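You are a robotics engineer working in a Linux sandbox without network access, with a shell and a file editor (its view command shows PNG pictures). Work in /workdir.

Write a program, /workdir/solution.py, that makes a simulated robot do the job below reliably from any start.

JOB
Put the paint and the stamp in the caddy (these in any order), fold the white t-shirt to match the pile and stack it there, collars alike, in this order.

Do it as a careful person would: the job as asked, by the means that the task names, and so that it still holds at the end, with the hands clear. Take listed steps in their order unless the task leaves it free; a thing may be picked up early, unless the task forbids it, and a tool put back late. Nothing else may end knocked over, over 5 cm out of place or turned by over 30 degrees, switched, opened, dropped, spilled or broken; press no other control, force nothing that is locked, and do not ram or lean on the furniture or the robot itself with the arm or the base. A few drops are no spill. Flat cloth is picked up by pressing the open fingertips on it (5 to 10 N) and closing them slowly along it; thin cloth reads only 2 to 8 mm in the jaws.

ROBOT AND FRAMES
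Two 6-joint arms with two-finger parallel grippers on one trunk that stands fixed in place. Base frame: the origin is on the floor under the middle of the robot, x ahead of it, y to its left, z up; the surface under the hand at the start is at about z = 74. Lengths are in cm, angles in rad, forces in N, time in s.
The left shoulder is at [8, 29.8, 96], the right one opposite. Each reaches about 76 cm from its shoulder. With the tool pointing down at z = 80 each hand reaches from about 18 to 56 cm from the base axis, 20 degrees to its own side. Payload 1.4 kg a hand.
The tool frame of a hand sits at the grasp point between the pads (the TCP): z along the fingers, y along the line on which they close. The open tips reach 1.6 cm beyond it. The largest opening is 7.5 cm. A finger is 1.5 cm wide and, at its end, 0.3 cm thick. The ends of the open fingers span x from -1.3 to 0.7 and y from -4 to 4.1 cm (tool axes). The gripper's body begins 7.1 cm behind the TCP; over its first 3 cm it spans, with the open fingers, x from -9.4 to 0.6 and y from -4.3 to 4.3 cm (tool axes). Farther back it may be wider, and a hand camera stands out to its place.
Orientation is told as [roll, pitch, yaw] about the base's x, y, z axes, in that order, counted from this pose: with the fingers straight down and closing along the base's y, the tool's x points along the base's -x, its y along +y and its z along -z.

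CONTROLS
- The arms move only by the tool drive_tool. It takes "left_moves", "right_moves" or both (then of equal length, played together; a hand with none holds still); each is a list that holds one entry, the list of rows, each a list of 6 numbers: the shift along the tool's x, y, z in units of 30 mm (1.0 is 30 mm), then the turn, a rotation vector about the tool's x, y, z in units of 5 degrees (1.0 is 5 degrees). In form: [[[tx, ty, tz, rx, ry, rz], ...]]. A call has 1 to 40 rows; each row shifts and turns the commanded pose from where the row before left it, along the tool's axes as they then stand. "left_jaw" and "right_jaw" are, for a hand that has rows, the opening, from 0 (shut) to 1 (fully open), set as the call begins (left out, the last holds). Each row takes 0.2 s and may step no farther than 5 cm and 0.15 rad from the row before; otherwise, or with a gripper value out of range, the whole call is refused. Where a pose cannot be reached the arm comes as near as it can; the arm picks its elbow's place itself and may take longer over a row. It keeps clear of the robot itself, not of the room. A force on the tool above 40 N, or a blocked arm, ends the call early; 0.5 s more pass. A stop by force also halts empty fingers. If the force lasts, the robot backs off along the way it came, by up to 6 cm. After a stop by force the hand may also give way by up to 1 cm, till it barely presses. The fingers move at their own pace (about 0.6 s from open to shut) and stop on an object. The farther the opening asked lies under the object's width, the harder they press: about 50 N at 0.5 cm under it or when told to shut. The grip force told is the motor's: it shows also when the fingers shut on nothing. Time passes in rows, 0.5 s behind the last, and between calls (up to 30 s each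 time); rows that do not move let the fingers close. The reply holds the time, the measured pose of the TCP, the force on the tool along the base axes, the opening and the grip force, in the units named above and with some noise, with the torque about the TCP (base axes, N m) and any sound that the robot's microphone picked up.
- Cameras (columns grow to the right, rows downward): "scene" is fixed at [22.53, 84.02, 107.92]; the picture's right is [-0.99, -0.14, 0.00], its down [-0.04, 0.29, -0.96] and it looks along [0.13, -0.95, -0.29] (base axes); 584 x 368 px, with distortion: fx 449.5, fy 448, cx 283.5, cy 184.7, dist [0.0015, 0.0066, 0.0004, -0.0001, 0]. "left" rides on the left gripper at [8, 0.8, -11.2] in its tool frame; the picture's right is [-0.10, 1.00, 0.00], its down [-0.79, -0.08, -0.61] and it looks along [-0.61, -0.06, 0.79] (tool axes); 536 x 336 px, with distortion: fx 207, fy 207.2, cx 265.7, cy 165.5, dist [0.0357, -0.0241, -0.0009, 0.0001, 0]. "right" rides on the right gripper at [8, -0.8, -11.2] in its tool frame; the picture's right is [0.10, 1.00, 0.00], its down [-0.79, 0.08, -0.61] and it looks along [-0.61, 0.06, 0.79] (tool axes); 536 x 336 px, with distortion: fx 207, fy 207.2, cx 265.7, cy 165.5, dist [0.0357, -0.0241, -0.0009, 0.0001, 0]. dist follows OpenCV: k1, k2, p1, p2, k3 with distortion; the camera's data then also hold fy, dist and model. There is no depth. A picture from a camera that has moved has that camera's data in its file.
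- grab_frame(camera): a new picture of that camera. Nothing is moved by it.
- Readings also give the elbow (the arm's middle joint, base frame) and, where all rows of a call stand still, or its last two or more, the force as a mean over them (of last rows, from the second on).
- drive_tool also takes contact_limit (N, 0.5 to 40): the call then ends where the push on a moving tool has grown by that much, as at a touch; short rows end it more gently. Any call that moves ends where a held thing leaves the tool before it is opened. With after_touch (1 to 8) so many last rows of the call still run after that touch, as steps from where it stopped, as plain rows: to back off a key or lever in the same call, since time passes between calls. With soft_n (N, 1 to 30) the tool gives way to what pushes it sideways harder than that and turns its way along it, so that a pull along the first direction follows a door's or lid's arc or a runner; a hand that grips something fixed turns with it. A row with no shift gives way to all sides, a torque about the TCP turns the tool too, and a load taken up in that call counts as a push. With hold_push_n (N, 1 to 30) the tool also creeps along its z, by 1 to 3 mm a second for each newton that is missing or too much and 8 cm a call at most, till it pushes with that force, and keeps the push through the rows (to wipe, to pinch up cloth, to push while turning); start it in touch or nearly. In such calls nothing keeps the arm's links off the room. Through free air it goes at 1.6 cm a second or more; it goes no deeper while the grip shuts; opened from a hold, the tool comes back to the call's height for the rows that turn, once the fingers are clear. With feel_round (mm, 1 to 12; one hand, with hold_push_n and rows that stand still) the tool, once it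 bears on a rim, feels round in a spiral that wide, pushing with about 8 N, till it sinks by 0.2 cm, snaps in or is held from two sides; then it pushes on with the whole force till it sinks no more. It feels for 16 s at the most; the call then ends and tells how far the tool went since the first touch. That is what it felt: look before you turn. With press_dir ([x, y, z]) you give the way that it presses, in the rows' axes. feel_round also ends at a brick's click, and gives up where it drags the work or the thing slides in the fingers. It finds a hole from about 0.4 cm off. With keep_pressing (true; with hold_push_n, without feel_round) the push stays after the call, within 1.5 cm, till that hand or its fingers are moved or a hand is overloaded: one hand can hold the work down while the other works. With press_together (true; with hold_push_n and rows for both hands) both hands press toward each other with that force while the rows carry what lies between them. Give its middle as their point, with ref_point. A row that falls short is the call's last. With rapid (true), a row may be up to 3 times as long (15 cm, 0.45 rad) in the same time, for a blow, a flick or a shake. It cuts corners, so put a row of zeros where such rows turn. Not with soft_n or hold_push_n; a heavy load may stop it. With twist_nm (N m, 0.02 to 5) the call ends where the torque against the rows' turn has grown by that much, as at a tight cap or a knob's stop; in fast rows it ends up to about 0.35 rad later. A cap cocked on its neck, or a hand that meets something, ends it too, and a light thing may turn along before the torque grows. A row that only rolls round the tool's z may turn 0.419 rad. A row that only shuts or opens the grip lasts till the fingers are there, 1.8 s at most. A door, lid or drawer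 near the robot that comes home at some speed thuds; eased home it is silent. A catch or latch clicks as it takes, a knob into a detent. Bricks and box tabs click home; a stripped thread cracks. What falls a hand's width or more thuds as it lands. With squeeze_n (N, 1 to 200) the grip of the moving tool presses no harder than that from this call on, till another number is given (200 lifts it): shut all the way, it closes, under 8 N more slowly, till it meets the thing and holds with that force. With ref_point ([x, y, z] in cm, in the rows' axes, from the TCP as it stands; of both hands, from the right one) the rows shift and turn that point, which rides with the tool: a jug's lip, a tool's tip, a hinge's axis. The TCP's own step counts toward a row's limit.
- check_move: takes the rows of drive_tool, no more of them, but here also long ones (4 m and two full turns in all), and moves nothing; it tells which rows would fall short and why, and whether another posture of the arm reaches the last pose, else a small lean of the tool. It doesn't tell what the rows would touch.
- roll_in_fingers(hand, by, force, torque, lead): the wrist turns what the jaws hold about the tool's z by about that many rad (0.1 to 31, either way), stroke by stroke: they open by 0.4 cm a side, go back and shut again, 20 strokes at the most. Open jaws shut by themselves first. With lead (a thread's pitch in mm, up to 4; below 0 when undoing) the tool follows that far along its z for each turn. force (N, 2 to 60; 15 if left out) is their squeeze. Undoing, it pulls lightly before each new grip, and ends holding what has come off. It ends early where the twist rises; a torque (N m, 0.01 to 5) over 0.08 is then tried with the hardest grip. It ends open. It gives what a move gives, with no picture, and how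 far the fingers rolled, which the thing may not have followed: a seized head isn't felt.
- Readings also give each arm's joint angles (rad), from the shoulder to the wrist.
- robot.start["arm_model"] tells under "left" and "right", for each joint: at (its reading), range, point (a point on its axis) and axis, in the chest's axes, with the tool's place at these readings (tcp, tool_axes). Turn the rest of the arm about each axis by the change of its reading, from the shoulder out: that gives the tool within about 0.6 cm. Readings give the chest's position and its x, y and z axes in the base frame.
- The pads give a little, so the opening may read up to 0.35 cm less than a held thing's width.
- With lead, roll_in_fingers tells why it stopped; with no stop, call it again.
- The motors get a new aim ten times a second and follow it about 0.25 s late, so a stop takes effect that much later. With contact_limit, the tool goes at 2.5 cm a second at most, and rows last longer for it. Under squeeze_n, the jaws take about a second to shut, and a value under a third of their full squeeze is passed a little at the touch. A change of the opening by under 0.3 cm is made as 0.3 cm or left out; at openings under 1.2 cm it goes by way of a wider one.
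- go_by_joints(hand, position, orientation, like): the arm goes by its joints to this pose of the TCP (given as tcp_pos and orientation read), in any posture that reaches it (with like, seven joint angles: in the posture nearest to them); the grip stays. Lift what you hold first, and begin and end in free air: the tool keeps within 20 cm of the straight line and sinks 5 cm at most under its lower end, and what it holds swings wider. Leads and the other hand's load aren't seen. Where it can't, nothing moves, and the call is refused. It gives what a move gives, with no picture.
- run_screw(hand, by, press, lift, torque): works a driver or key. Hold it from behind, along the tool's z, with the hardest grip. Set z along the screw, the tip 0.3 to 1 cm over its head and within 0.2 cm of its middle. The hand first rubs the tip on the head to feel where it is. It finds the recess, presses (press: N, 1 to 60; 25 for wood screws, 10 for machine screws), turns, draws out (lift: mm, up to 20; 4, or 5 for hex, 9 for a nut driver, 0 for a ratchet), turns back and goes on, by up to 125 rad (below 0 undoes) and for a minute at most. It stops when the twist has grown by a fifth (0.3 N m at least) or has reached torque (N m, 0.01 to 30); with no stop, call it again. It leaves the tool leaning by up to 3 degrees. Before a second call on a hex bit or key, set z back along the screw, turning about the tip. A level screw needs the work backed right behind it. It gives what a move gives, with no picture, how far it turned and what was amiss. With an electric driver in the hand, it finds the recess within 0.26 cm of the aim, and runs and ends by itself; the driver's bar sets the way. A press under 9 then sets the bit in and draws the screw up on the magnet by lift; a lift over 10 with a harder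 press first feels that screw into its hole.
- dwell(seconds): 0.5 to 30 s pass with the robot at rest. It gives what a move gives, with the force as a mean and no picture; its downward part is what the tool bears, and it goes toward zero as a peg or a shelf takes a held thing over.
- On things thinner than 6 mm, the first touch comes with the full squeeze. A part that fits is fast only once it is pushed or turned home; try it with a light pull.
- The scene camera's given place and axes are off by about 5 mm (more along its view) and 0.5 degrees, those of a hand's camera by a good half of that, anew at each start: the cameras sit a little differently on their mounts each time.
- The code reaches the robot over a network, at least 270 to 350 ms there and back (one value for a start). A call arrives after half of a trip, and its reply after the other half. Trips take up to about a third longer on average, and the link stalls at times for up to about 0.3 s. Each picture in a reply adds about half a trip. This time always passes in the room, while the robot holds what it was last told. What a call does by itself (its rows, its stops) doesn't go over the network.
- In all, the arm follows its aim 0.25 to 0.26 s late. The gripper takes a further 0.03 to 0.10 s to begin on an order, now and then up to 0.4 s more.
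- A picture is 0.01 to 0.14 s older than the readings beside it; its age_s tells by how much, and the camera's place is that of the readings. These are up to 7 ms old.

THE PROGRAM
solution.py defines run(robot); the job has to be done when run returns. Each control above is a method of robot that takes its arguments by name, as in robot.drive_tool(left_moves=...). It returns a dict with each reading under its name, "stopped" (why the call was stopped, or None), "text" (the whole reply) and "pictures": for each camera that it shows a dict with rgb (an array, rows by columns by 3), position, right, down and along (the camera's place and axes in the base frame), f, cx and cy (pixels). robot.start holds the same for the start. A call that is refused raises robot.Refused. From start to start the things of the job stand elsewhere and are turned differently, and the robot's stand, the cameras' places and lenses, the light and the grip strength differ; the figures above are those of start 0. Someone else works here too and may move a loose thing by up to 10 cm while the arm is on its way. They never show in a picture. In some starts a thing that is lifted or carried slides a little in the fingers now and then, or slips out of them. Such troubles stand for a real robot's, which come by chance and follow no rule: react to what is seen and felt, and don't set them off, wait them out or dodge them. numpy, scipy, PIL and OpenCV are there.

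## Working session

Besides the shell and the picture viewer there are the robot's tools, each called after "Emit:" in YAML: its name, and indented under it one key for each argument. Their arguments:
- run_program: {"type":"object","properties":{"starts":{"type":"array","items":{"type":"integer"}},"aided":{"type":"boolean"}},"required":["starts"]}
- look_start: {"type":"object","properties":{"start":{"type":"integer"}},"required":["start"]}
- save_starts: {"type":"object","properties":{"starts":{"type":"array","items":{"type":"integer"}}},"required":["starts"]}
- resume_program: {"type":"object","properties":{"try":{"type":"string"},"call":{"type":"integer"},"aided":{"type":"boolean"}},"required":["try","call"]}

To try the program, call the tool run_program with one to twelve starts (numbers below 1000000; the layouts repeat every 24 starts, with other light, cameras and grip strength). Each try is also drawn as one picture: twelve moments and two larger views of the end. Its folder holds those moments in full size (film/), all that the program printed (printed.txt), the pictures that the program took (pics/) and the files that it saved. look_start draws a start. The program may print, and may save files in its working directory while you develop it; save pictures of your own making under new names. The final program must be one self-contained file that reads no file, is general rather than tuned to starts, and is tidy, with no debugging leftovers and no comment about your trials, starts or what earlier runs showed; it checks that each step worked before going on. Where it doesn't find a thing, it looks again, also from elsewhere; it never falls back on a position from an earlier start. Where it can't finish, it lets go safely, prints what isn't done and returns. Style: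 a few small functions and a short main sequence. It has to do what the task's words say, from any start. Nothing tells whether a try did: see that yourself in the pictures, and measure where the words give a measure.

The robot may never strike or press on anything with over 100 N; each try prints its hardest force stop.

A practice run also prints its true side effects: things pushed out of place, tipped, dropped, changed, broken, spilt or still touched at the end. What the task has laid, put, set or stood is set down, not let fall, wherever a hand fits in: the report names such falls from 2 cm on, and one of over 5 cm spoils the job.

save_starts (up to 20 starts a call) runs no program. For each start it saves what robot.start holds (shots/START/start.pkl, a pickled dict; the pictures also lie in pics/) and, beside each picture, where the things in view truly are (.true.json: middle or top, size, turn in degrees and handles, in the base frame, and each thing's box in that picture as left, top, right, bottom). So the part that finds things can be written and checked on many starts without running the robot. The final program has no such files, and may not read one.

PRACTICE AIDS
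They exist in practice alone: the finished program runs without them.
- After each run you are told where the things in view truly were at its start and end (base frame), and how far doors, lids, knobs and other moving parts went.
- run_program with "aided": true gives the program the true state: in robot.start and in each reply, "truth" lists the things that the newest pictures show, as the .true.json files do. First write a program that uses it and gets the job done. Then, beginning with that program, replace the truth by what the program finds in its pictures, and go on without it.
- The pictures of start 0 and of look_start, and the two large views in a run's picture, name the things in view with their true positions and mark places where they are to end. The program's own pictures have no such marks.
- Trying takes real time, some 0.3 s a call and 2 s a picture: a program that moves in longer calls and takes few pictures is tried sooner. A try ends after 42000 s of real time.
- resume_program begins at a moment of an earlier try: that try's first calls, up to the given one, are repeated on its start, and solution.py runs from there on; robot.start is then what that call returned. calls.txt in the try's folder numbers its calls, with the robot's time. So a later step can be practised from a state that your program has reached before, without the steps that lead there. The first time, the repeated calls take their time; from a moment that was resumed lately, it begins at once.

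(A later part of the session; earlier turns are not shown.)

```bash
cd /workdir/dev && cat p9_plan.py pa_move.py
```

```text
# ---------------------------------------------------------------- choosing where to work

def off_shelf(xy):
    x, y = xy[..., 0] - 16, abs(xy[..., 1]) - 43.5
    return np.hypot(np.maximum(x, 0), np.maximum(y, 0)) + np.minimum(np.maximum(x, y), 0)


class Space:
    """By how many cm places on the table are free, or within the reach of a hand."""

    def __init__(self, rig, without=(), also=()):
        self.grid, self.inside = rig.table.grid, rig.table.inside
        posts = [p for name, p in rig.obstacles.items() if name not in without] + [thing.posts() for thing in also]
        posts = np.vstack([np.zeros(4)] + posts)
        distance, nearest = cKDTree(posts[:, :2]).query(self.grid.xy)
        self.clear = self.grid.distance(distance - posts[nearest, 2] < 2) + 2
        self.open = np.minimum.reduce([self.inside, self.clear - 1, off_shelf(self.grid.xy) - 2])

    def free(self, xy):
        return self.grid.value(self.open + 30, xy) - 30

    def reach(self, hand, xy, height=0.0, yaw=None):
        """For fingertips at a height; a pinch whose yaw is set can't lean as far outward."""
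        radius, farthest = np.linalg.norm(xy - BASE[hand][:2], axis=-1), np.interp(height, [0, 8, 45, 60], [64, 72, 71, 61])
        if yaw is not None:
            farthest = np.minimum(farthest, 55 + 18 * abs(np.cos(yaw - azimuth(hand, xy))))
        margins = [farthest - radius, radius - 18, off_shelf(xy) - 7]
        return np.minimum.reduce(margins + [self.grid.value(self.clear, xy) - 5] * (height < 12))

    def both(self, places, height=0.0, yaw=None):
        """For both hands at once, whose arms, seen from above, have to stay apart."""
        left, right = ([BASE[h][:2] + share * (places[h] - BASE[h][:2]) for share in (0.4, 0.6, 0.8, 1)] for h in HANDS)
        return np.min([np.linalg.norm(a - b, axis=-1) - 8 for a in left for b in right]
                      + [20 * (2.0 - abs(bearing_of(places)))] + [self.reach(h, places[h], height, yaw) for h in HANDS], 0)

    def ranked(self, margins, angles=np.arange(36) * np.pi / 18, cost=lambda sites: 0, count=1):
        """The sites that leave the widest margins, and how tight each is."""
        x, y, angle = np.meshgrid(np.arange(10, 78, 2.0), np.arange(-74, 62, 2.0), angles)
        sites = Site(np.column_stack([x.ravel(), y.ravel()]), angle.ravel())
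        tight = tightness(margins(sites)).sum(0) + cost(sites)
        order = np.argsort(tight)[:count]
        return sites[order], tight[order]

    def best(self, *arguments, **options):
        sites, tight = self.ranked(*arguments, **options)
        return sites[0], tight[0]


def tightness(margins):
    """Near 0 for a wide margin, over 1 for one that is missing."""
    return np.exp(-np.clip(margins, -60, 60) / 2.5)


def route(space, thing, goal):
    """A thing at seven places on its way to a goal; the way keeps clear of everything else, with a bend at the fourth."""
    stops, posts = np.vstack([goal.xy, space.grid.xy[::4, ::4].reshape(-1, 2)]), thing.posts()
    costs = 0.02 * np.linalg.norm(stops - goal.xy, axis=1)
    for end in (thing.xy, goal.xy):
        places = end + np.linspace(0, 1, 9)[:, None, None] * (stops - end)
        overlap = (posts[:, 2] - space.free(places[..., None, :] + posts[:, :2] - thing.xy)).max(-1)
        costs = costs + np.linalg.norm(stops - end, axis=1) * (1 + 0.5 * np.maximum(overlap, 0).mean(0))
    bend = stops[np.argmin(costs)]
    places = np.vstack([np.linspace(thing.xy, bend, 4), np.linspace(bend, goal.xy, 4)[1:]])
    gone = np.cumsum(np.r_[0, np.linalg.norm(np.diff(places, axis=0), axis=1) + 1e-6])
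    return [Thing(thing.kind, [*xy, thing.yaw + s / gone[-1] * wrap(goal.yaw - thing.yaw)]) for xy, s in zip(places, gone)]


TRAIL = 36.0


def trail_site(rig, hand):
    """Where one hand can draw the hanging shirt out along the table, and the other pinch its tail."""
    space, picker = Space(rig), other(hand)
    return space.best(lambda s: [space.reach(hand, s(0, 0), 56), space.reach(hand, s(TRAIL, 0), 20)]
                      + [space.both({hand: s(TRAIL, 0), picker: s(a, 0)}, 20) - 6 for a in (4, 12)]
                      + [space.reach(picker, s(a, 0)) - 3 for a in (2, 12)]
                      + [space.free(s(a, b)) for a, b in ((-3, 0), (10, 10), (10, -10), (TRAIL, 8), (TRAIL, -8))])[0]


class Drape:
    """A way to lay cloth out behind the line between the hands.

    Its outline is given as (ahead, half width), the next pinches as (ahead, aside) for both hands, all from that line.
    A side is 1 if the left hand is on the left of the way that the hands go, else -1.
    """

    def __init__(self, width, outline, pinches=(), yaw=None, path=None, widest=58):
        self.width, self.widest, self.pinches, self.yaw, self.length = width, widest, pinches, yaw, -outline[0][0]
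        self.path = path or [(-self.length - 6, self.length + 4), (4 - self.length, self.length - 6), (-5, 3), (0, 1)]
        self.rows = [[(a, b) for b in np.linspace(-1, 1, 7) * np.interp(a, *np.transpose(outline))]
                     for a in np.linspace(-self.length, 0, 6)]

    def covers(self, site):
        return [site(*point) for row in self.rows for point in row]

    def margins(self, space, s, side):
        yaw, start = None if self.yaw is None else s.angle + self.yaw, [(self.path[0][0], b) for b in (-12, -4, 4, 12)]
        return ([space.both(s.ends(a, side * self.width / 2), height) for a, height in (self.path[0], (0, 0))]
                + [np.min([space.free(s(*point)) for point in row], 0) for row in self.rows + [start]]
                + [space.both({h: s(a, side * b) for h, (a, b) in zip(HANDS, pair)}, 0, yaw) for pair in self.pinches])

    def place(self, space, cost=lambda sites, side: 0):
        """The best site, how tight it is, and the side."""
        return min(((*space.best(lambda s: self.margins(space, s, side), cost=lambda s: cost(s, side)), side) for side in (1, -1)),
                   key=lambda option: option[1])


CREASE = 21.7
BY_DIAGONAL = Drape(49, [(-31, 13), (-15, 20), (0, 26)], [((0, 25), (-30, -12)), ((-30, 12), (0, -25))])
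BY_SLEEVES = Drape(46, [(-34, 16), (-20, 16), (-9, 21), (0, 24)], [((-12, 14), (-12, -14))], np.pi / 2)
BY_HEM = Drape(29, [(-42, 8), (-36, 23), (-28, 22), (-14, 16), (0, 16)], [((-32, 20), (-32, -20))])
# By a hem corner and the sleeve above it, for each hand that may hold the sleeve.
BY_SIDE = {h: Drape(36, [(-38, 15), (-30, 20), (0, 20)], list(permutations([(0, 17 * k), (-38, 11 * k)]))) for h, k in zip(HANDS, (1, -1))}
# Slack, so that each hand can reach the corner that the other one held.
TO_SWAP = Drape(37, [(-24, 15), (0, 20)], [((0, -18), (0, 18))], path=[(-20, 38), (-22, 20), (-5, 3), (0, 1)], widest=38)
# A steep landing would tuck the hem under.
BY_MIDDLE = Drape(29, [(-21, 16), (-12, 22), (-3, 20), (0, 17)], path=[(-33, 23.5), (-24, 18), (-6, 3.5), (0, 1)])

# The last fold: the hands hold the halved shirt along a line beside its middle, and go (outward, height) over the pile.
FOLD_LINE = 8.0
ZIGZAG = [(2.0, 33), (-19.5, 10), (-11.5, 8), (-4, 3), (0, 1)]


class Stacking:
    """How the shirt gets on the pile: on which side it is held (1: its left), and which hand has the collar end (1: left)."""

    def __init__(self, side, collar):
        self.side, self.collar, self.half = side, collar, -10.0 * side * collar

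    def rim(self, pile):
        """The frame, facing outward, of the line on the pile at which the hands end."""
        return Site(pile(0.3, 6.7 * self.side), pile.angle + self.side * np.pi / 2)

    def line(self, crease):
        """The places of the hands on a shirt that was halved at a site."""
        return {h: crease(-11 - 10 * k * self.collar, -FOLD_LINE * self.side) for h, k in zip(HANDS, (1, -1))}

    def piles(self, space, home):
        """Places near its home at which both hands get over the pile, and how tight they are."""
        def margins(s):
            return ([space.both(self.rim(s).ends(a, self.half), PILE.height + z) for a, z in (ZIGZAG[0], ZIGZAG[1], ZIGZAG[-1])]
                    + [space.free(s(a, b)) + 1 for a in (-11, 11) for b in (-9, 9)] + [space.reach("right", s.origin) - 4])

        return space.ranked(margins, [home.yaw], lambda s: 0.1 * np.linalg.norm(s.origin - home.xy, axis=1), 120)

    def creases(self, space, side, angle, pile):
        """The same for halving a shirt whose collar points at an angle, so that the hands can take it on to the pile."""
        def margins(s):
            line, goals = self.line(s), self.rim(pile).ends(0, self.half)
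            twists = [easier_yaw(h, line[h], goals[h], s.angle + np.pi / 2, bearing_of(goals) - bearing_of(line))[1] for h in HANDS]
            return BY_MIDDLE.margins(space, s, side) + [space.both(line, 0, s.angle + np.pi / 2), 10 * (2.3 - np.maximum(*twists))]

        return space.ranked(margins, cost=lambda s: sum(wrap(s.angle + np.pi - a) ** 2 for a in (angle, pile.angle)), count=1500)

    def place(self, rig, side, angle):
        """Choose both, so that the pile doesn't meet the halved shirt on its way; return how tight that is."""
        home = rig.things[PILE]
        piles, for_pile = self.piles(Space(rig, without=["pile"]), home)
        creases, for_shirt = self.creases(Space(rig), -side, angle, piles[0])
        cloth = home.site.local(np.array(BY_MIDDLE.covers(creases)))
        gaps = [np.min([np.maximum(abs(cloth[..., 0] - a) - 11.5, abs(cloth[..., 1] - b) - 9.5) for a, b in (goal, 0.7 * goal)], (0, 1))
                for goal in home.site.local(piles.origin)]
        tight = for_pile[:, None] + for_shirt + 2 * tightness(gaps)
        i, j = np.unravel_index(np.argmin(tight), tight.shape)
        self.pile, self.crease = Thing(PILE, [*piles.origin[i], home.yaw]), creases[j]
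        self.dev = np.round([for_pile[i], for_shirt[j], gaps[i][j], i, j], 1) #DEV
        return tight[i, j]


def plan_opening(rig):
    """Where to lay the shirt by its sleeves, with its collar about as on the pile; how tight that is, and the side."""
    return BY_SLEEVES.place(Space(rig), lambda s, side: wrap(s.angle - rig.things[PILE].yaw) ** 2)


def plan_stacking(rig, side, angle):
    """The best way to the pile for a shirt that was laid open with a side and its collar at an angle; how tight it is."""
    plans = [Stacking(*signs) for signs in product((1, -1), repeat=2)]
    return min(((plan, plan.place(rig, side, angle)) for plan in plans), key=lambda option: option[1])


def workplace(rig):
    """How tight the whole folding is as things stand, and the places on the table that it takes up."""
    cuffs, for_opening, side = plan_opening(rig)
    plan, for_stacking = plan_stacking(rig, side, cuffs.angle)
    tight, used = for_opening + for_stacking, BY_SLEEVES.covers(cuffs) + BY_MIDDLE.covers(plan.crease)
    used += [post[:2] for pile in route(Space(rig, without=["pile"]), rig.things[PILE], plan.pile) for post in pile.posts()]
    rig.dev2 = [cuffs, side, plan, for_opening] #DEV
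    for drape in (BY_DIAGONAL, TO_SWAP):
        site, more, _ = drape.place(Space(rig))
        tight, used = tight + more, used + drape.covers(site)
        rig.dev2 += [site, more] #DEV
    return tight, used


# ---------------------------------------------------------------- moving the caddy and the pile aside, and back

LOAD = ("caddy", "stamp", "paint")


def parking(rig):
    """A place at which the caddy is out of the way of the folding."""
    caddy, used = rig.things[CADDY], []
    with rig.ignoring(*LOAD, "shirt"):
        for side in (1, -1):
            plan, cuffs = plan_stacking(rig, side), BY_SLEEVES.site(Space(rig), side)[0]
            used += [cuffs(*p) for p in BY_SLEEVES.outline] + [plan.crease(*p) for p in BY_MIDDLE.outline]
            used += [post[:2] for pile in plan.passed for post in pile.posts()]
    space, used, options = Space(rig, without=LOAD), cKDTree(used), []
    if used.query(caddy.xy)[0] > 14:
        return caddy
    for hand in HANDS:
        site, tightness = space.best(lambda s: [used.query(s.origin)[0] - 15, space.free(s.origin) - 7, space.reach(hand, s.origin) - 8],
                                     [0.0], lambda s: 0.04 * np.linalg.norm(s.origin - caddy.xy, axis=1))
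        yaw = caddy.yaw + azimuth(hand, site.origin) - azimuth(hand, caddy.xy)
        goal = Thing(CADDY, [*site.origin, yaw])
        options.append((tightness - 100 * min(plan_caddy(rig, goal)[0], 0.1), goal))
    return min(options, key=lambda option: option[0])[1]


def plan_slide(rig, thing, goal, holds, height, width, moving):
    """The hand and the poses that slide a thing to a goal with the most room, by one of some holds (ahead, aside, yaw)."""
    way_there, plans = route(Space(rig, without=moving), thing, goal), []
    for hand, (ahead, aside, yaw), tilt in product(HANDS, holds, np.arange(-0.1, 0.75, 0.1)):
        poses = [tips_at(t.site(ahead, aside), height, attitude(t.yaw + yaw, tilt)) for t in way_there]
        with rig.ignoring(*moving):
            room = min(rig.room(hand, pose, width) for pose in poses[::3])
        with rig.ignoring(thing.kind.name):
            room_at_start = rig.room(hand, poses[0], width)
        effort = 0.02 * (abs(tilt - 0.2) + abs(twist_of(hand, poses[3])) + 0.3 * abs(ahead))
        plans.append((3 * min(room, 0.1) + min(room_at_start, 0.05) - effort, hand, poses))
    log('plan_slide', *[(round(p[0], 2), p[1], p[2][0][0], p[2][0][1][:, 2], p[2][3][0], p[2][-1][0]) for p in [max(plans, key=lambda plan: plan[0])]]) #DEV
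    return max(plans, key=lambda plan: plan[0])


def plan_caddy(rig, goal):
    return plan_slide(rig, rig.things[CADDY], goal, list(product((-1.5, 0, 1.5), (-4.15, 4.15), (0, np.pi))), 1.8, 2.6, LOAD)


def slide_caddy(rig, goal):
    """Take the caddy by the middle of a long wall and slide it, till it stands at a goal."""
    for _ in range(4):
        if rig.things[CADDY].near(goal, 2.5, 0.25):
            return
        _, hand, poses = plan_caddy(rig, goal)
        p, R = poses[0]
        rig.travel({hand: (p + 10 * UP, R), other(hand): parked(other(hand))}, jaws={hand: 2.6})
        rig.settle({hand: (p + 10 * UP, R)})
        if rig.move({hand: [(p + 3 * UP, R), (p, R)]}, step=1.5):
            rig.grip({hand: 0}, rows=4, squeeze_n=15)
            rig.move({hand: [(q + 0.2 * UP, Q) for q, Q in poses[1:]]}, step=1.5, swing=0.06)
        rig.grip({hand: 2.6}, squeeze_n=200)
        p, R = rig.pose(hand)
        rig.move({hand: [raised(hand, (p, R), p[2] + rise) for rise in (4, 11)]}, step=2)
        see_caddy(rig, goal)
    raise Failed("the caddy could not be moved")


def see_caddy(rig, expected):
    """Find the caddy, whose ends look alike, and what is in it."""
    caddy = locate(rig, CADDY, expected.xy)
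    rig.note(Thing(CADDY, [*caddy.xy, expected.yaw + wrap(2 * (caddy.yaw - expected.yaw)) / 2]))
    for kind in (STAMP, PAINT):
        locate(rig, kind, caddy.xy)


def drag_pile(rig, goal):
    """Press on the bare pile ahead of its middle and draw it along, till it lies at a goal; tell whether it does."""
    for _ in range(3):
        pile = rig.things[PILE]
        if pile.near(goal, 3.0, np.pi):
            return True
        toward = unit(route(Space(rig, without=["pile"]), pile, goal)[3].xy - pile.xy)
        lead, beyond = pile.site.local(pile.xy + 3.5 * toward), Thing(PILE, [*(goal.xy + 2.2 * unit(goal.xy - pile.xy)), pile.yaw])
        _, hand, poses = plan_slide(rig, pile, beyond, [(*lead, k * np.pi / 6) for k in range(12)], PILE.height, 0.0, ["pile"])
        press_on(rig, {hand: (pile.site(*lead), poses[0][1])}, 0.0)
        rows = [between(a, b, share) for a, b in zip(poses, poses[1:]) for share in np.linspace(0, 1, 1 + rows_for(a, b, 1.3, 0.1))[1:]]
        rig.drive({hand: [pressed(hand, rig.as_read(hand, pose), 6.0) for pose in rows]}, pressing=True)
        rig.aim[hand] = rig.read(hand)
        let_go(rig, [hand], 0.0)
        see_again(rig, Thing(PILE, [*goal.xy, pile.yaw]))
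    return rig.things[PILE].near(goal, 5.0, np.pi)


def strokes(stack, shift, turned):
    """Pushes on the sides of the stack that help to shift and turn it: the side's frame, where to touch it and the stroke."""
    for k in range(4):
        side, (depth, width) = Site(stack.xy, stack.yaw + k * np.pi / 2), (11.0, 9.0)[::(-1) ** k]
        slant = np.clip(wrap(heading(shift) - side.angle), -0.45, 0.45)
        length = min(shift @ way(side.angle + slant), 8.0)
        if length > 0.7:
            lever = np.clip(80 * turned / length, -5, 5)
            aside = np.clip(-(lever + depth * np.sin(slant)) / np.cos(slant), 3.5 - width, width - 3.5)
            yield side, side(-depth, aside), length * way(side.angle + slant)


def push_stack(rig, stack, shift, turned):
    """One push with shut fingertips low on the stack's side, the fingers leaning away from it; returns the stroke."""
    plans = []
    for side, touch, stroke in strokes(stack, shift, turned):
        for hand, askew, lean in product(HANDS, np.linspace(-1.6, 1.6, 9), (0.3, 0.15, 0.0)):
            R = attitude(side.angle + np.pi + askew, lean + 0.3 * abs(np.sin(askew)), side.angle)
            poses = [tips_at(xy, 0.8, R) for xy in (touch - 4.2 * side.ahead, touch - 1.5 * side.ahead, touch + stroke - 1.0 * side.ahead)]
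            with rig.ignoring("pile"):
                room = min(rig.room(hand, pose, 0.0) for pose in poses[::2])
            gain = 1 - np.linalg.norm(shift - stroke) / np.linalg.norm(shift)
            plans.append((gain + 20 * min(room, 0.03) + min(room, 0.1) + 0.3 * lean - 0.02 * abs(askew), hand, poses, stroke))
    _, hand, (start, touch, end), stroke = max(plans, key=lambda plan: plan[0])
    log('push', round(_, 2), hand, touch[0], touch[1][:, 2], 'stroke', stroke, 'shift', shift, 'turn', round(turned, 2)) #DEV
    rig.travel({hand: raised(hand, start, TABLE + 13), other(hand): parked(other(hand))}, jaws={hand: 0})
    rig.move({hand: [start]}, step=2.5)
    rig.settle({hand: start}, 0.4)
    rig.move({hand: [touch, end]}, step=1.3)
    back = end[0] + start[0] - touch[0], end[1]
    rig.move({hand: [back, raised(hand, back, TABLE + 13)]})
    return stroke


def see_again(rig, expected):
    """Find the pile near where it should have got to; it hasn't turned by as much as an eighth."""
    for twists in ((-0.6, 0.6), (-1.3, 0, 1.3)):
        found = find(look_at(rig, expected.xy, twists), expected.kind, rig.table, expected)
        log('see_again', found and (found.xy, round(np.degrees(found.yaw)), found.misfit), 'TRUE', [(t['centre'], t['yaw'] + 90) for t in rig.robot.truth or [] if 'yellow' in t['name']]) #DEV
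        if found and found.misfit < 0.8:
            return rig.note(Thing(found.kind, [*found.xy, expected.yaw + wrap(4 * (found.yaw - expected.yaw)) / 4]))
    found = locate(rig, expected.kind)
    return rig.note(Thing(found.kind, [*found.xy, expected.yaw + wrap(4 * (found.yaw - expected.yaw)) / 4]))


def resting_place(home):
    """The pile's old place, or one so near it that it will do, at which the shirt on it stays off the robot's shelf."""
    def cost(place):
        room = off_shelf(Thing(STACK, [*home.xy, home.yaw] + place).posts()[:, :2]).min() - 2.6
        return np.linalg.norm(place[:2]) + 10 * abs(place[2]) - 5 * min(room, 0)

    places = [np.r_[r * way(a), yaw] for r in np.arange(0, 3.7, 0.6) for a in np.arange(0, 6.2, 0.3) for yaw in (-0.2, 0, 0.2)]
    return Thing(STACK, [*home.xy, home.yaw] + min(places, key=cost))


def push_home(rig, home):
    """Push the pile, with the shirt on it, back to where it lay."""
    pile, rest, space = rig.things[PILE], resting_place(home), Space(rig, without=["pile"])
    stack = see_again(rig, Thing(STACK, [*pile.xy, pile.yaw]))
    goal = Thing(STACK, [*(rest.xy + stack.xy - pile.xy), rest.yaw + stack.yaw - pile.yaw])
    for _ in range(24):
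        if stack.near(goal, min(4.6 - np.linalg.norm(rest.xy - home.xy), 2.5), 0.28):
            return
        bend = route(space, stack, goal)[3].xy
        shift = (bend if np.linalg.norm(bend - stack.xy) > 3 else goal.xy) - stack.xy
        stroke = push_stack(rig, stack, shift, wrap(goal.yaw - stack.yaw))
        stack = see_again(rig, Thing(STACK, [*(stack.xy + stroke), stack.yaw]))
    raise Failed("the pile is not back in its place")
```

```bash
cd /workdir/dev && cat pb_fold.py pc_main.py x1_util.py e_full.py build.sh
```

```text
# ---------------------------------------------------------------- opening the shirt out

def put_down(rig):
    """Lay down what cloth the hands hold, let go and take them away."""
    carrying = [h for h in HANDS if holding(rig, h) and tips(rig, h)[2] > 8][:1]
    for hand in sorted(HANDS, key=carrying.count):
        if hand in carrying:
            site = trail_site(rig, hand)
            rig.shirt = site(15, 0)
            with suppress(Missed):
                sweep(rig, {hand: [(*site(4, 0), 48), (*site(26, 0), 3)]})
        let_go(rig, [hand])
        rig.travel({hand: parked(hand)})


def take_corner(rig, sight, attempt):
    """Pinch a corner of the shirt that sticks out and is easy to reach; return the hand that has it."""
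    corners = [sight.corner(way(attempt + k * 2 * np.pi / 5)) for k in range(5)]
    plans = [(*plan_corners(rig, [corner]), sight.sharpness(corner[0])) for corner in corners]
    spots = sorted(plans, key=lambda plan: 5 * min(plan[1], 0.08) + plan[2])[-1 - attempt % 2][0]
    pinch(rig, spots)
    return next(iter(spots))


def take_tail(rig, hand):
    """Lift the shirt by one hand and draw it out; the other hand pinches what hung lowest.  Returns how far apart they hold it."""
    site, picker, views = trail_site(rig, hand), other(hand), []
    rig.shirt = near = site(8, 0)
    rig.travel({picker: parked(picker)}, jaws={picker: 7.5})
    sweep(rig, {hand: [(*(tips(rig, hand)[:2] + site.origin) / 2, 45), (*site.origin, 57)]}, {hand: azimuth(hand, site.origin)}, hold=2)
    sweep(rig, {hand: [(*near, 50), (*site(TRAIL, 0), 57 - TRAIL)]})
    for _ in range(3):
        poses = [pose for twist in (0, 0.6, -0.6, 1.2, -1.2) if (pose := vantage(rig, picker, near, twist=twist))]
        if not poses:
            raise Missed("the shirt's tail is out of sight")
        rig.travel({picker: max(poses, key=lambda pose: min(6, apart({picker: pose, hand: rig.pose(hand)})))})
        views.append(rig.look(picker))
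        tail, before = Sight(rig, views, near).corner(-site.ahead), near
        near = tail[0]
        if np.linalg.norm(near - before) < 7:
            break
    length = np.linalg.norm(near - tips(rig, hand)[:2]) + tips(rig, hand)[2]
    log('LENGTH', length) #DEV
    pinch(rig, plan_corners(rig, [tail], [picker])[0])
    return length


def spread(rig, drape, sides):
    """Hang the shirt between the hands, widen them till it is taut, and lay it out."""
    space = Space(rig)
    (site, _), side = min(((drape.site(space, side), side) for side in sides), key=lambda option: option[0][1])
    log('spread', site.origin, round(site.angle, 2), side, _) #DEV
    rig.shirt = site(-drape.length / 2, 0)
    yaws = {h: easier_yaw(h, xy, xy, heading(unit(xy - site.origin) + site.ahead), 0)[0] for h, xy in site.ends(0, 20 * side).items()}
    for width in np.arange(np.clip(span(rig), min(drape.width - 6, 30), drape.width - 2), 58, 3.5):
        lay(rig, site, side * width / 2, drape.path[:1], yaws, within=9)
        log('gap', width, span(rig)) #DEV
        if width - span(rig) > 2.6:
            break
    lay(rig, site, side * (span(rig) + 0.5) / 2, drape.path[1:], yaws)
    let_go(rig, HANDS)


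def lay_by_diagonal(rig, sight, attempt):
    """From any heap to a shirt that lies folded once: what hangs lowest, twice over, are a sleeve and the far hem corner."""
    hand = take_corner(rig, sight, attempt)
    for enough in (47, 45.5, 45.5, 0):
        if take_tail(rig, hand) > enough:
            break
        let_go(rig, [hand])
        hand = other(hand)
    spread(rig, BY_DIAGONAL, (1, -1))


def lay_by_corners(rig, spots, outward, drape, flip):
    """Take two corners that lie outward from the shirt and lay it out again, with the same face up or the other."""
    facing = np.sign(perp(outward) @ (spots["left"][0] - spots["right"][0]))
    pinch(rig, spots)
    spread(rig, drape, [-facing if flip else facing])


def open_out(rig):
    """Handle the shirt till it lies open with its face up; return its sight and its frame."""
    in_a_row = 0
    for attempt in range(8):
        sight = find_shirt(rig)
        body, face_up = open_body(sight), sight.emblem() is not None
        corners, outward = hem_corners(sight, body) if body else triangle_corners(sight)
        spots, room = plan_corners(rig, corners) if corners else (None, -1)
        log('LIE', attempt, 'area', sight.area, 'face', face_up, 'body', bool(body), 'corners', bool(corners), round(room, 2)); draw(rig, sight, f'o{rig.robot.n}', corners or ()) #DEV
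        if body and face_up and Space(rig).either_way(body(CREASE, 14), body(CREASE, -14), body.angle + np.pi / 2) > -3:
            return sight, body
        in_a_row = in_a_row + 1 if room > -0.02 and in_a_row < (5 if body else 2) else 0
        try:
            if in_a_row:
                lay_by_corners(rig, spots, outward, BY_HEM if body else BY_SLEEVES, body and not face_up)
            else:
                lay_by_diagonal(rig, sight, attempt)
        except Missed as trouble: #DEV
            log('MISSED', trouble); put_down(rig) #DEV
        except Missed:
            put_down(rig)
    raise Failed("the shirt could not be opened out")


# ---------------------------------------------------------------- folding and stacking

def lift_line(rig, places, pull, path):
    """Raise the pinched line, pulled a little taut, along a path of (shift, height); return half its length."""
    middle = (places["left"] + places["right"]) / 2
    sweep(rig, {h: [(*(xy + pull * unit(xy - middle) + shift), height) for shift, height in path] for h, xy in places.items()},
          lean=0.1, pressing=True)
    return np.linalg.norm(places["left"] - middle) + pull


def fold_in_half(rig, sight, body):
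    """Pinch a ridge across the open shirt and lay it down with the chest on top; return the plan for the rest."""
    across, space = Site(body(CREASE, 0), body.angle + np.pi / 2), Space(rig)
    low, high = sight.extent(across, 1.5)
    ends = {facing: dict(zip(HANDS, [across(high - 1.3, 0), across(low + 1.3, 0)][::facing])) for facing in (1, -1)}
    side = -max(ends, key=lambda facing: space.both(ends[facing], 0, across.angle))
    plan = plan_stacking(rig, side)
    log('PLAN side', side, 'held', plan.side, 'collar', plan.collar, 'pile', plan.pile.xy, 'crease', plan.crease.origin, plan.crease.angle, plan.dev) #DEV
    pinch(rig, plan_line(rig, ends[-side], plan.crease.ends(0, 14 * side), across.angle)[0], 3.6)
    half = side * lift_line(rig, ends[-side], 0.6, [(0, 13), (0, 25)])
    rig.shirt = plan.crease(-11, 0)
    lay(rig, plan.crease, half, BY_MIDDLE.path[:1], lean=0.1, hold=3)
    lay(rig, plan.crease, half, BY_MIDDLE.path[1:], lean=0.1, step=2.5)
    let_go(rig, HANDS, 2.4)
    return plan


def fold_line(rig, plan):
    """Look at the halved shirt; return the places at which the hands take it for the last fold."""
    sight, site, asides = see_shirt(rig, rig.shirt, 1.0), plan.crease, np.arange(-11, 12, 2.0)
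    for _ in range(2):
        slope, offset = np.polyfit(asides, [sight.extent(site, b)[1] for b in asides], 1)
        site = Site(site(offset, 0), site.angle - np.arctan(slope))
        edges = sight.extent(Site(site.origin, site.angle + np.pi / 2), 2)
        site = Site(site(0, np.mean(edges)), site.angle)
    depths, emblem, aside = [-sight.extent(site, b)[0] for b in (-7, 0, 7)], sight.emblem(), -FOLD_LINE * plan.side
    log('HALVED', site.origin, site.angle, 'depths', np.array(depths), 'edges', np.array(edges), 'print', emblem is not None and site.local(emblem), 'area', sight.area); draw(rig, sight, f'h{rig.robot.n}') #DEV
    if emblem is None or min(depths) < 19.5 or max(depths) > 24 or abs(np.ptp(edges) - 32) > 3.5:
        raise Missed("the halves don't lie on each other")
    # The print tells where the collar half ends; the hem half is shorter by as much as that is longer.
    shorter = 20.6 - abs(site.local(emblem)[0] + 7.5)
    if shorter < 18.4:
        raise Missed("the halves differ in length")
    ends = [site(0.4 - shorter, aside), site(sight.extent(site, aside)[1] - 1.0, aside)]
    return dict(zip(HANDS, ends[::plan.collar]))


def fold_onto_pile(rig, plan, places):
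    """Lift the halved shirt along a line beside its middle, and lay it on the pile so that both sides go under."""
    rim, line = plan.rim(rig.things[PILE].site), Site(np.zeros(2), bearing_of(places))
    outward = line.ahead * np.sign(plan.half)
    spots, room = plan_line(rig, places, rim.ends(0, plan.half), line.angle)
    log('fold pinch', room) #DEV
    pinch(rig, spots, 4.6)
    half = np.sign(plan.half) * lift_line(rig, places, 0.3, [(-6 * outward, 16), (0, 31), (0, 37)])
    path, rig.shirt = np.array(ZIGZAG) + [0, PILE.height], rig.things[PILE].xy
    lay(rig, rim, half, path[:1], lean=0.1, hold=5)
    film(rig) #DEV
    lay(rig, rim, half, path[1:2], lean=0.1, step=3)
    with rig.ignoring("pile"):
        lay(rig, rim, half, path[2:], lean=0.1, step=2.5)
    let_go(rig, HANDS, 2.6)


def lies_neatly(rig):
    """Whether the shirt covers the pile evenly, in its size and with its print showing in the middle."""
    pile = rig.things[PILE].site
    sight = see_shirt(rig, pile.origin, PILE.height + 2)
    if sight.area < 250 or sight.emblem() is None:
        log('PACKET no print', sight.area); draw(rig, sight, f'k{rig.robot.n}') #DEV
        return False
    edges = np.array([np.median([sight.extent(pile, b) for b in range(-6, 7, 2)], 0), np.median(sight.sides(pile, range(-8, 7, 2)), 0)])
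    local, emblem, size = pile.local(sight.cells), pile.local(sight.emblem()), np.array([[22.5], [18.6]])
    beyond = np.abs(np.percentile(local, (0.2, 99.8), axis=0).T - edges)
    log('PACKET', edges.ravel(), 'size', np.diff(edges).ravel(), 'out', beyond.ravel(), 'print', emblem, 'area', sight.area, 'fill', sight.area / np.diff(edges).prod(), 'pile', pile.origin, pile.angle); draw(rig, sight, f'k{rig.robot.n}'); film(rig) #DEV
    return (np.abs(np.diff(edges) - size).max() < 2.5 and np.abs(np.abs(edges) - size / 2).max() < 2.4 and beyond.max() < 1.6
            and abs(emblem[1] - edges[1].mean()) < 2.3 and emblem[0] < edges[0].mean())


def clear_pile(rig, home):
    """Take the shirt off the pile if it lies there, and draw the pile out of the way again."""
    sight = find_shirt(rig)
    if any(ground(rig, xy) for xy in sight.cells[::50]):
        with suppress(Missed):
            hand = take_corner(rig, sight, 0)
            sweep(rig, {hand: [(*tips(rig, hand)[:2], 45)]})
        put_down(rig)
    see_again(rig, rig.things[PILE])
    drag_pile(rig, home)


def fold_and_stack(rig, home):
    """Fold the shirt onto the pile, which is drawn within the reach of both hands for it."""
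    del rig.obstacles["shirt"]
    for tries_left in (1, 0):
        try:
            plan = fold_in_half(rig, *open_out(rig))
            places = fold_line(rig, plan)
            drag_pile(rig, plan.pile)
            fold_onto_pile(rig, plan, places)
            if lies_neatly(rig):
                return
        except Missed as trouble: #DEV
            log('MISSED', trouble); put_down(rig) #DEV
        except Missed:
            put_down(rig)
        if tries_left and not rig.things[PILE].near(home, 3.0, np.pi):
            clear_pile(rig, home)
    raise Failed("the shirt is not folded neatly on the pile")


# ---------------------------------------------------------------- the job

def make_room(rig):
    slide_caddy(rig, parking(rig))


def return_pile(rig, home):
    if not rig.things[PILE].near(home, 3.0, 0.25):
        (push_home if ground(rig, rig.shirt) else drag_pile)(rig, home)


def return_caddy(rig, home):
    see_caddy(rig, rig.things[CADDY])
    slide_caddy(rig, home)
    stow(rig)


def done(rig, step, *arguments):
    """Take a step; if it can't be done, say so and let go safely."""
    try:
        step(rig, *arguments)
        return True
    except (Failed, Missed, rig.robot.Refused) as trouble:
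        print(f"Not done ({step.__name__}): {trouble}")
        put_down(rig)
        return False


def run(robot):
    robot = Spy(robot) #DEV
    rig = Rig(robot)
    robot.rig = rig #DEV
    if done(rig, take_stock) and done(rig, stow):
        pile, caddy = rig.things[PILE], rig.things[CADDY]
        rig.homes = pile, caddy; save('stowed', (rig, [], None)) #DEV
        done(rig, make_room)
        done(rig, fold_and_stack, pile)
        done(rig, return_pile, pile)
        done(rig, return_caddy, caddy)
    else:
        print("Not done: the shirt is not folded")
    rig.travel({h: parked(h) for h in HANDS}, jaws={h: 7.5 for h in HANDS})

def draw(rig,sh,name,spots=()):
    g=sh.grid; im=gridlines(show(sh.hues,sh.seen),g); t=rig.robot.shirt()
    if t:
        for k,p in enumerate(t['own_corners']+[t['neck']]): cv2.putText(im,'hHsSn'[k],np.array(topx(g,p))+[-3,3],0,.35,(255,0,0))
        log('TRUTH',name,t['own_corners'],t['neck'],t['lies_open'],t['top_z'],'area',sh.area,{k:v for k,v in t.items() if k not in('name','centre','corners','top_z','own_corners','lies_open','neck','box')})
    for xy,yaw in spots: cv2.line(im,topx(g,xy+1.75*perp(way(yaw))),topx(g,xy-1.75*perp(way(yaw))),(0,0,255),1)
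    cv2.imwrite(name+'.png',im); save(name,(rig,sh.views,t)); return t
def named(t): return {k:np.array(p[:2]) for k,p in zip('hHsSn',t['own_corners']+[t['neck']])}
def resumed(robot,path):
    robot=Spy(robot); rig,views,t=load('/workdir/runs/'+path+'.pkl',robot); robot.rig=rig; robot.last=t
    rig.now=robot.start; rig.aim={h:rig.read(h) for h in HANDS}
    if not hasattr(rig,'mounts'): rig.mounts={'left':np.array([8,.8,-11.2]),'right':np.array([8,-.8,-11.2])}
    return rig,views,t
def queue():
    import json
    q=json.load(open('/workdir/dev/queue.json'))
    if 'dry' not in _os.getcwd(): json.dump(q[1:],open('/workdir/dev/queue.json','w'))
    log('PARAMS',q[0]); return q[0]
def film(rig):
    snap(rig,'scene',f's{rig.robot.n}'); t=rig.robot.shirt(); log('FILM',t and (t['own_corners'],t['neck'],t['top_z']))

def squeeze(): return {'squeeze_n':45} if 'start' in _os.getcwd() and int(_os.getcwd().split('start')[-1])%2 else {}

_run=run
def run(robot):
    try: _run(robot)
    except Exception as e:
        import traceback; log(traceback.format_exc()); print('CRASH',repr(e)[:100])
#!/bin/bash
cd /workdir/dev; cat p?_*.py devtools.py x0_begin.py x1_util.py x2_fold.py > core.py; cat core.py ${1:-/dev/null} > ../solution.py; python3 -m py_compile ../solution.py
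```

```bash
cd /workdir/dev && cat p2_vision.py p4_survey.py
```

```text
# ---------------------------------------------------------------- pictures

class View:
    """A picture of a hand camera, with the readings of both arms when it was taken."""

    def __init__(self, rig, hand, picture):
        self.rig, self.hand, self.lens = rig, hand, picture
        self.read = {h: rig.read(h) for h in HANDS}
        self.opening = rig.opening(hand)
        axes = np.column_stack([picture[k] for k in ("right", "down", "along")])
        p, R = self.read[hand]
        self.mount = R.T @ (picture["position"] - p), R.T @ axes
        self.q = joints(hand, p, R)[0]
        rgb = np.asarray(picture["rgb"], np.float32) + 4
        self.shade = np.log(rgb.mean(2))
        self.rgb = cv2.GaussianBlur(rgb, (0, 0), 0.8)
        self.clear = self.unhidden()
        self.known_hues = None

    def camera(self, error=None):
        error = self.rig.error[self.hand] if error is None else error
        p, R = corrected(self.hand, self.read[self.hand], error, self.q)
        return p + R @ (self.mount[0] + error[16:]), R @ turn(error[13:16]) @ self.mount[1]

    def pixels(self, points, camera=None, kind=np.float32):
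        """Columns and rows at which points appear; far outside the picture if they don't."""
        p, R = camera or self.camera()
        c = (points - p) @ R
        x, y = (c[..., i] / np.maximum(c[..., 2], 1e-3) for i in (0, 1))
        k1, k2, p1, p2, k3 = self.lens["dist"]
        r2 = np.minimum(x * x + y * y, 3.0)
        bulge = 1 + r2 * (k1 + r2 * (k2 + r2 * k3))
        u = self.lens["f"] * (x * bulge + 2 * p1 * x * y + p2 * (r2 + 2 * x * x)) + self.lens["cx"]
        v = self.lens["fy"] * (y * bulge + 2 * p2 * x * y + p1 * (r2 + 2 * y * y)) + self.lens["cy"]
        return [np.clip(np.where(c[..., 2] > 0.5, w, -999), -999, 1999).astype(kind) for w in (u, v)]

    def unhidden(self):
        """The pixels that show neither this hand's gripper, nor either arm, nor their shelf."""
        clear = np.ones(self.shade.shape, np.uint8)
        half = self.opening / 2
        solids = [[(x, s * (half + y), z) for x, y, z in
                   [(1, -.3, 2), (-1.6, -.3, 2), (1, .7, 2), (-1.6, .7, 2), (1.2, -.3, -7.5), (1.2, 3.6, -6.4),
                    (-9.6, -.3, -6.4), (-9.6, 3.6, -6.4)]] for s in (-1, 1)]
        solids.append([(x, y, z) for x in (1.2, -9.6) for y in (-5.4, 5.4) for z in (-6.6, -14)])
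        for solid in solids:
            outline = np.column_stack(self.pixels(np.array(solid), self.mount))
            cv2.fillConvexPoly(clear, cv2.convexHull(outline.astype(np.int32)), 0)
        camera = self.camera()
        shelf = np.stack(np.meshgrid(np.linspace(-10, 16.3, 14), np.linspace(-44, 44, 45), [79.5, 86]), -1)
        outline = np.column_stack(self.pixels(shelf.reshape(-1, 3), camera))
        outline = outline[(np.abs(outline - [268, 168]) < [480, 400]).all(1)]
        if len(outline) > 2:
            cv2.fillConvexPoly(clear, cv2.convexHull(outline.astype(np.int32)), 0)
        for hand in HANDS:
            links, R = chain(hand, joints(hand, *self.read[hand])[0])
            links = np.vstack([BASE[hand] - 10 * UP, links[:-1], links[-1] - R @ [3, 0, 4]])
            links = links[:3] if hand == self.hand else links
            for ball in np.linspace(links[:-1], links[1:], 8).reshape(-1, 3):
                depth = (ball - camera[0]) @ camera[1][:, 2]
                if depth > 7:
                    u, v = self.pixels(ball, camera)
                    stretch = np.linalg.norm(ball - camera[0]) / depth
                    cv2.circle(clear, (int(u), int(v)), int(6.5 * self.lens["f"] * min(stretch, 2) / depth), 0, -1)
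        return cv2.erode(clear, np.ones((7, 7), np.uint8), borderValue=0)

    def hues(self, cast=None):
        """Log red/green, log blue/green and log brightness, all counted from the table's."""
        if cast is None and self.known_hues is not None:
            return self.known_hues
        red, green, blue = np.log(self.rgb).transpose(2, 0, 1)
        hues = np.dstack([red - green, blue - green, np.log(self.rgb.max(2))])
        hues[..., :2] -= self.rig.cast[self.hand] if cast is None else cast
        table = hues[(np.abs(hues[..., :2]).max(-1) < 0.06) & (hues[..., 2] > 4.3), 2]
        hues[..., 2] -= np.median(table) if len(table) > 2000 else 5.2
        self.known_hues = hues if cast is None else None
        return hues

    def sample(self, image, points, camera=None):
        return cv2.remap(image.astype(np.float32), *self.pixels(points, camera), cv2.INTER_LINEAR)


def bare(hues):
    red, blue, light = np.moveaxis(hues, -1, 0)
    return (red > -0.13) & (red < 0.3) & (abs(blue - 0.33 * red) < 0.075) & (light > -1.2)


def white(hues):
    red, blue, light = np.moveaxis(hues, -1, 0)
    return (red < -0.17) & (red > -0.55) & (abs(blue + 0.09) < 0.12) & (light > -1.1)


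def yellow(hues):
    red, blue, light = np.moveaxis(hues, -1, 0)
    return (blue < -0.45) & (red < -0.28 - 0.2 * blue) & (light > -1.6)


def teal(hues):
    red, blue, light = np.moveaxis(hues, -1, 0)
    return (red < -0.75) & (blue > -0.1) & (light > -1.8)


def scarlet(hues):
    red, blue, light = np.moveaxis(hues, -1, 0)
    return (red > 0.5) & (blue < 0.55) & (light > -0.7)


def wooden(hues):
    red, blue, light = np.moveaxis(hues, -1, 0)
    return (blue < -0.24) & (red > -0.28 - 0.2 * blue) & (red < 0.45) & (light > -1.1)


def colour_cast(views):
    """The table's hue in a camera: the reddest of the commonest hues."""
    hues = np.vstack([v.hues(cast=0.0)[(v.clear > 0) & (v.rgb.max(2) > 66)] for v in views])
    edges = np.arange(-0.8, 1.2, 0.02)
    count = ndimage.gaussian_filter(np.histogram2d(hues[:, 0], hues[:, 1], (edges, edges))[0], 1)
    peaks = np.argwhere((count == ndimage.maximum_filter(count, 7)) & (count > 0.15 * count.max()))
    return edges[peaks[np.argmax(peaks.sum(1))]] + 0.01


class Grid:
    """A raster on the table: rows run along x, columns along y."""

    def __init__(self, low, high, cell):
        self.low, self.cell = np.asarray(low, float), cell
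        axes = [np.arange(a, b, cell) for a, b in zip(low, high)]
        self.xy = np.stack(np.meshgrid(*axes, indexing="ij"), -1)

    def points(self, height=0.0):
        return np.dstack([self.xy, np.full(self.xy.shape[:2], TABLE + height)])

    def place(self, index):
        return self.low + np.asarray(index) * self.cell

    def value(self, image, xy):
        index = np.moveaxis((np.asarray(xy, float) - self.low) / self.cell, -1, 0)
        flat = ndimage.map_coordinates(image.astype(np.float32), index.reshape(2, -1), order=1)
        return flat.reshape(index.shape[1:])

    def disc(self, radius):
        size = 2 * int(round(radius / self.cell)) + 1
        return cv2.getStructuringElement(cv2.MORPH_ELLIPSE, (size, size))

    def opened(self, mask, radius):
        return cv2.morphologyEx(mask.astype(np.uint8), cv2.MORPH_OPEN, self.disc(radius)) > 0

    def closed(self, mask, radius):
        return cv2.morphologyEx(mask.astype(np.uint8), cv2.MORPH_CLOSE, self.disc(radius)) > 0

    def distance(self, mask):
        """Distance to the outline of a mask: negative inside it."""
        return (ndimage.distance_transform_edt(~mask) - ndimage.distance_transform_edt(mask)) * self.cell


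def largest(mask):
    labels, count = ndimage.label(mask)
    return labels == 1 + np.argmax(np.bincount(labels.ravel())[1:]) if count else mask


def convex(mask):
    corners = [cv2.convexHull(np.argwhere(mask)[:, ::-1].astype(np.int32))] if mask.any() else []
    return cv2.fillPoly(np.zeros(mask.shape, np.uint8), corners, 1) > 0


def from_above(views, grid, height):
    """The hues on a level plane, each from the view that shows it best, and how well (0: not at all)."""
    points = grid.points(height)
    best, hues = np.zeros(points.shape[:2], np.float32), np.zeros(points.shape, np.float32)
    for view in views:
        camera = view.camera()
        ray = points - camera[0]
        worth = (view.sample(view.clear, points, camera) > 0.99) * ray[..., 2] ** 2 / (ray ** 2).sum(-1) ** 1.5
        seen = view.sample(view.hues(), points, camera)
        better = (worth > best) & (seen[..., 2] > -1.8)
        hues[better], best[better] = seen[better], worth[better]
    return hues, best


def printed(grid, hues, cloth):
    """The places well inside a piece of cloth whose hue isn't the cloth's own."""
    inner = grid.distance(cloth) < -1.3
    plain = np.median(hues[inner], 0) if inner.any() else np.zeros(3)
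    return grid.xy[inner & (np.linalg.norm((hues - plain)[..., :2], axis=-1) > 0.25) & (hues[..., 2] > -1.1)]


# ---------------------------------------------------------------- calibration on the table's grain

def grain(view, grid):
    """The table's fine grain as a view shows it from above, and where it does."""
    points, camera = grid.points(), view.camera()
    usable = cv2.erode((bare(view.hues()) & (view.clear > 0)).astype(np.uint8), np.ones((5, 5), np.uint8))
    steep = np.linalg.norm(points - camera[0], axis=-1) < 2.2 * (camera[0][2] - TABLE)
    mask = ((view.sample(usable, points, camera) > 0.99) & steep).astype(np.float32)

    def mean(image, sigma):
        return cv2.GaussianBlur(image * mask, (0, 0), sigma) / (cv2.GaussianBlur(mask, (0, 0), sigma) + 1e-3)

    shade = view.sample(view.shade, points, camera)
    fine = cv2.GaussianBlur((shade - mean(shade, 3)) * mask, (0, 0), 0.7)
    return fine / (np.sqrt(mean(fine ** 2, 6)) + 1e-3) * mask, cv2.blur(mask, (25, 25))


def matches(first, second, search):
    """Raster places of patches of grain in one view, and where they lie in another."""
    (a, a_cover), (b, b_cover), half = first, second, 12
    found = []
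    for i, j in np.argwhere((a_cover[::16, ::16] > 0.95) & (b_cover[::16, ::16] > 0.7)) * 16:
        reach = half + search
        if min(i, j, a.shape[0] - 1 - i, a.shape[1] - 1 - j) < reach:
            continue
        fit = cv2.matchTemplate(b[i - reach:i + reach + 1, j - reach:j + reach + 1],
                                a[i - half:i + half + 1, j - half:j + half + 1], cv2.TM_CCORR)
        r, c = np.unravel_index(np.argmax(fit), fit.shape)
        if 0 < min(r, c) and max(r, c) < 2 * search and fit[r, c] > 0.3 * (2 * half + 1) ** 2:
            peak = [(up - down) / (2 * (2 * fit[r, c] - up - down))
                    for down, up in (fit[[r - 1, r + 1], c], fit[r, [c - 1, c + 1]])]
            found.append([i, j, i + r - search + peak[0], j + c - search + peak[1]])
    found = np.array(found).reshape(-1, 4)
    if len(found) < 9:
        return found[:0]
    agreed = cv2.findHomography(found[:, :2], found[:, 2:], cv2.RANSAC, 1.2)[1].ravel() > 0
    return found[agreed] if agreed.sum() >= 9 else found[:0]


def calibrate(rig, views, search):
    """Fit the errors of both arms so that all views agree on the grain; return what is left over."""
    grid = Grid((-5, -90), (95, 70), 0.25)
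    grains, cameras = [grain(v, grid) for v in views], [v.camera() for v in views]
    pairs, rays = [], []
    for i in range(len(views)):
        for j in range(i):
            found = matches(grains[i], grains[j], int(search / grid.cell))
            for match in found[::max(1, len(found) // 12)]:
                pairs.append((i, j))
                rays.append([(at(grid.place(index), 0) - cameras[k][0]) @ cameras[k][1]
                             for k, index in ((i, match[:2]), (j, match[2:]))])
    pairs, rays = np.array(pairs).reshape(-1, 2), np.array(rays)
    sides = np.array([HANDS.index(v.hand) for v in views])
    if len(pairs) < 100 or np.count_nonzero(sides[pairs[:, 0]] != sides[pairs[:, 1]]) < 20:
        return np.inf

    def misfit(x):
        errors = dict(zip(HANDS, x.reshape(2, -1) * ERROR_SIZE))
        p, R = map(np.array, zip(*[v.camera(errors[v.hand]) for v in views]))
        d = np.einsum("nkij,nkj->nki", R[pairs], rays)
        spots = p[pairs][..., :2] + d[..., :2] * ((TABLE - p[pairs][..., 2]) / d[..., 2])[..., None]
        rest = [corrected(h, (BASE[h] + [35, 0, -12], DOWN), errors[h])[0] - BASE[h] - [35, 0, -12] for h in HANDS]
        return np.r_[(spots[:, 0] - spots[:, 1]).ravel() / 0.5, x, np.ravel(rest) / 0.5]

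    x = np.concatenate([rig.error[h] / ERROR_SIZE for h in HANDS])
    fit = least_squares(misfit, x, loss="soft_l1", max_nfev=15)
    rig.error = dict(zip(HANDS, fit.x.reshape(2, -1) * ERROR_SIZE))
    return 0.5 * np.median(np.linalg.norm(fit.fun[:2 * len(pairs)].reshape(-1, 2), axis=1))


# ---------------------------------------------------------------- the first look round

TOUR = [(-10, 30, 27, 0, 0), (5, 44, 19, -55, 3), (20, 57, 17, 0, 30), (30, 45, 15, 65, 5),
        (35, 30, 27, 0, 0), (52, 50, 15, -30, 12), (55, 36, 25, -65, 0), (45, 33, 16, 20, -15)]
WIDE_TOUR = [(-30, 43, 20, 50, 2), (-45, 30, 27, 0, 0), (-80, 34, 25, 0, 0)]


def tour(rig):
    """Pictures of the whole table, from both hands."""
    views = []
    rig.travel({h: parked(h) for h in HANDS}, jaws={h: 7.5 for h in HANDS})
    for hand in HANDS:
        for stop in TOUR[::-1] + WIDE_TOUR if hand == "right" else TOUR:
            rig.travel({hand: outlook(hand, *stop)})
            views.append(rig.look(hand))
        rig.travel({hand: parked(hand)})
    return views


def survey(rig):
    """Look the table over and calibrate both arms on these pictures."""
    for widest in (5.5, 8.0, 11.0):
        views = tour(rig)
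        rig.cast = {h: colour_cast([v for v in views if v.hand == h]) for h in HANDS}
        calibrate(rig, views, widest)
        if calibrate(rig, views, 2.5) < 0.6:
            return views
    raise Failed("the arms could not be calibrated")
```

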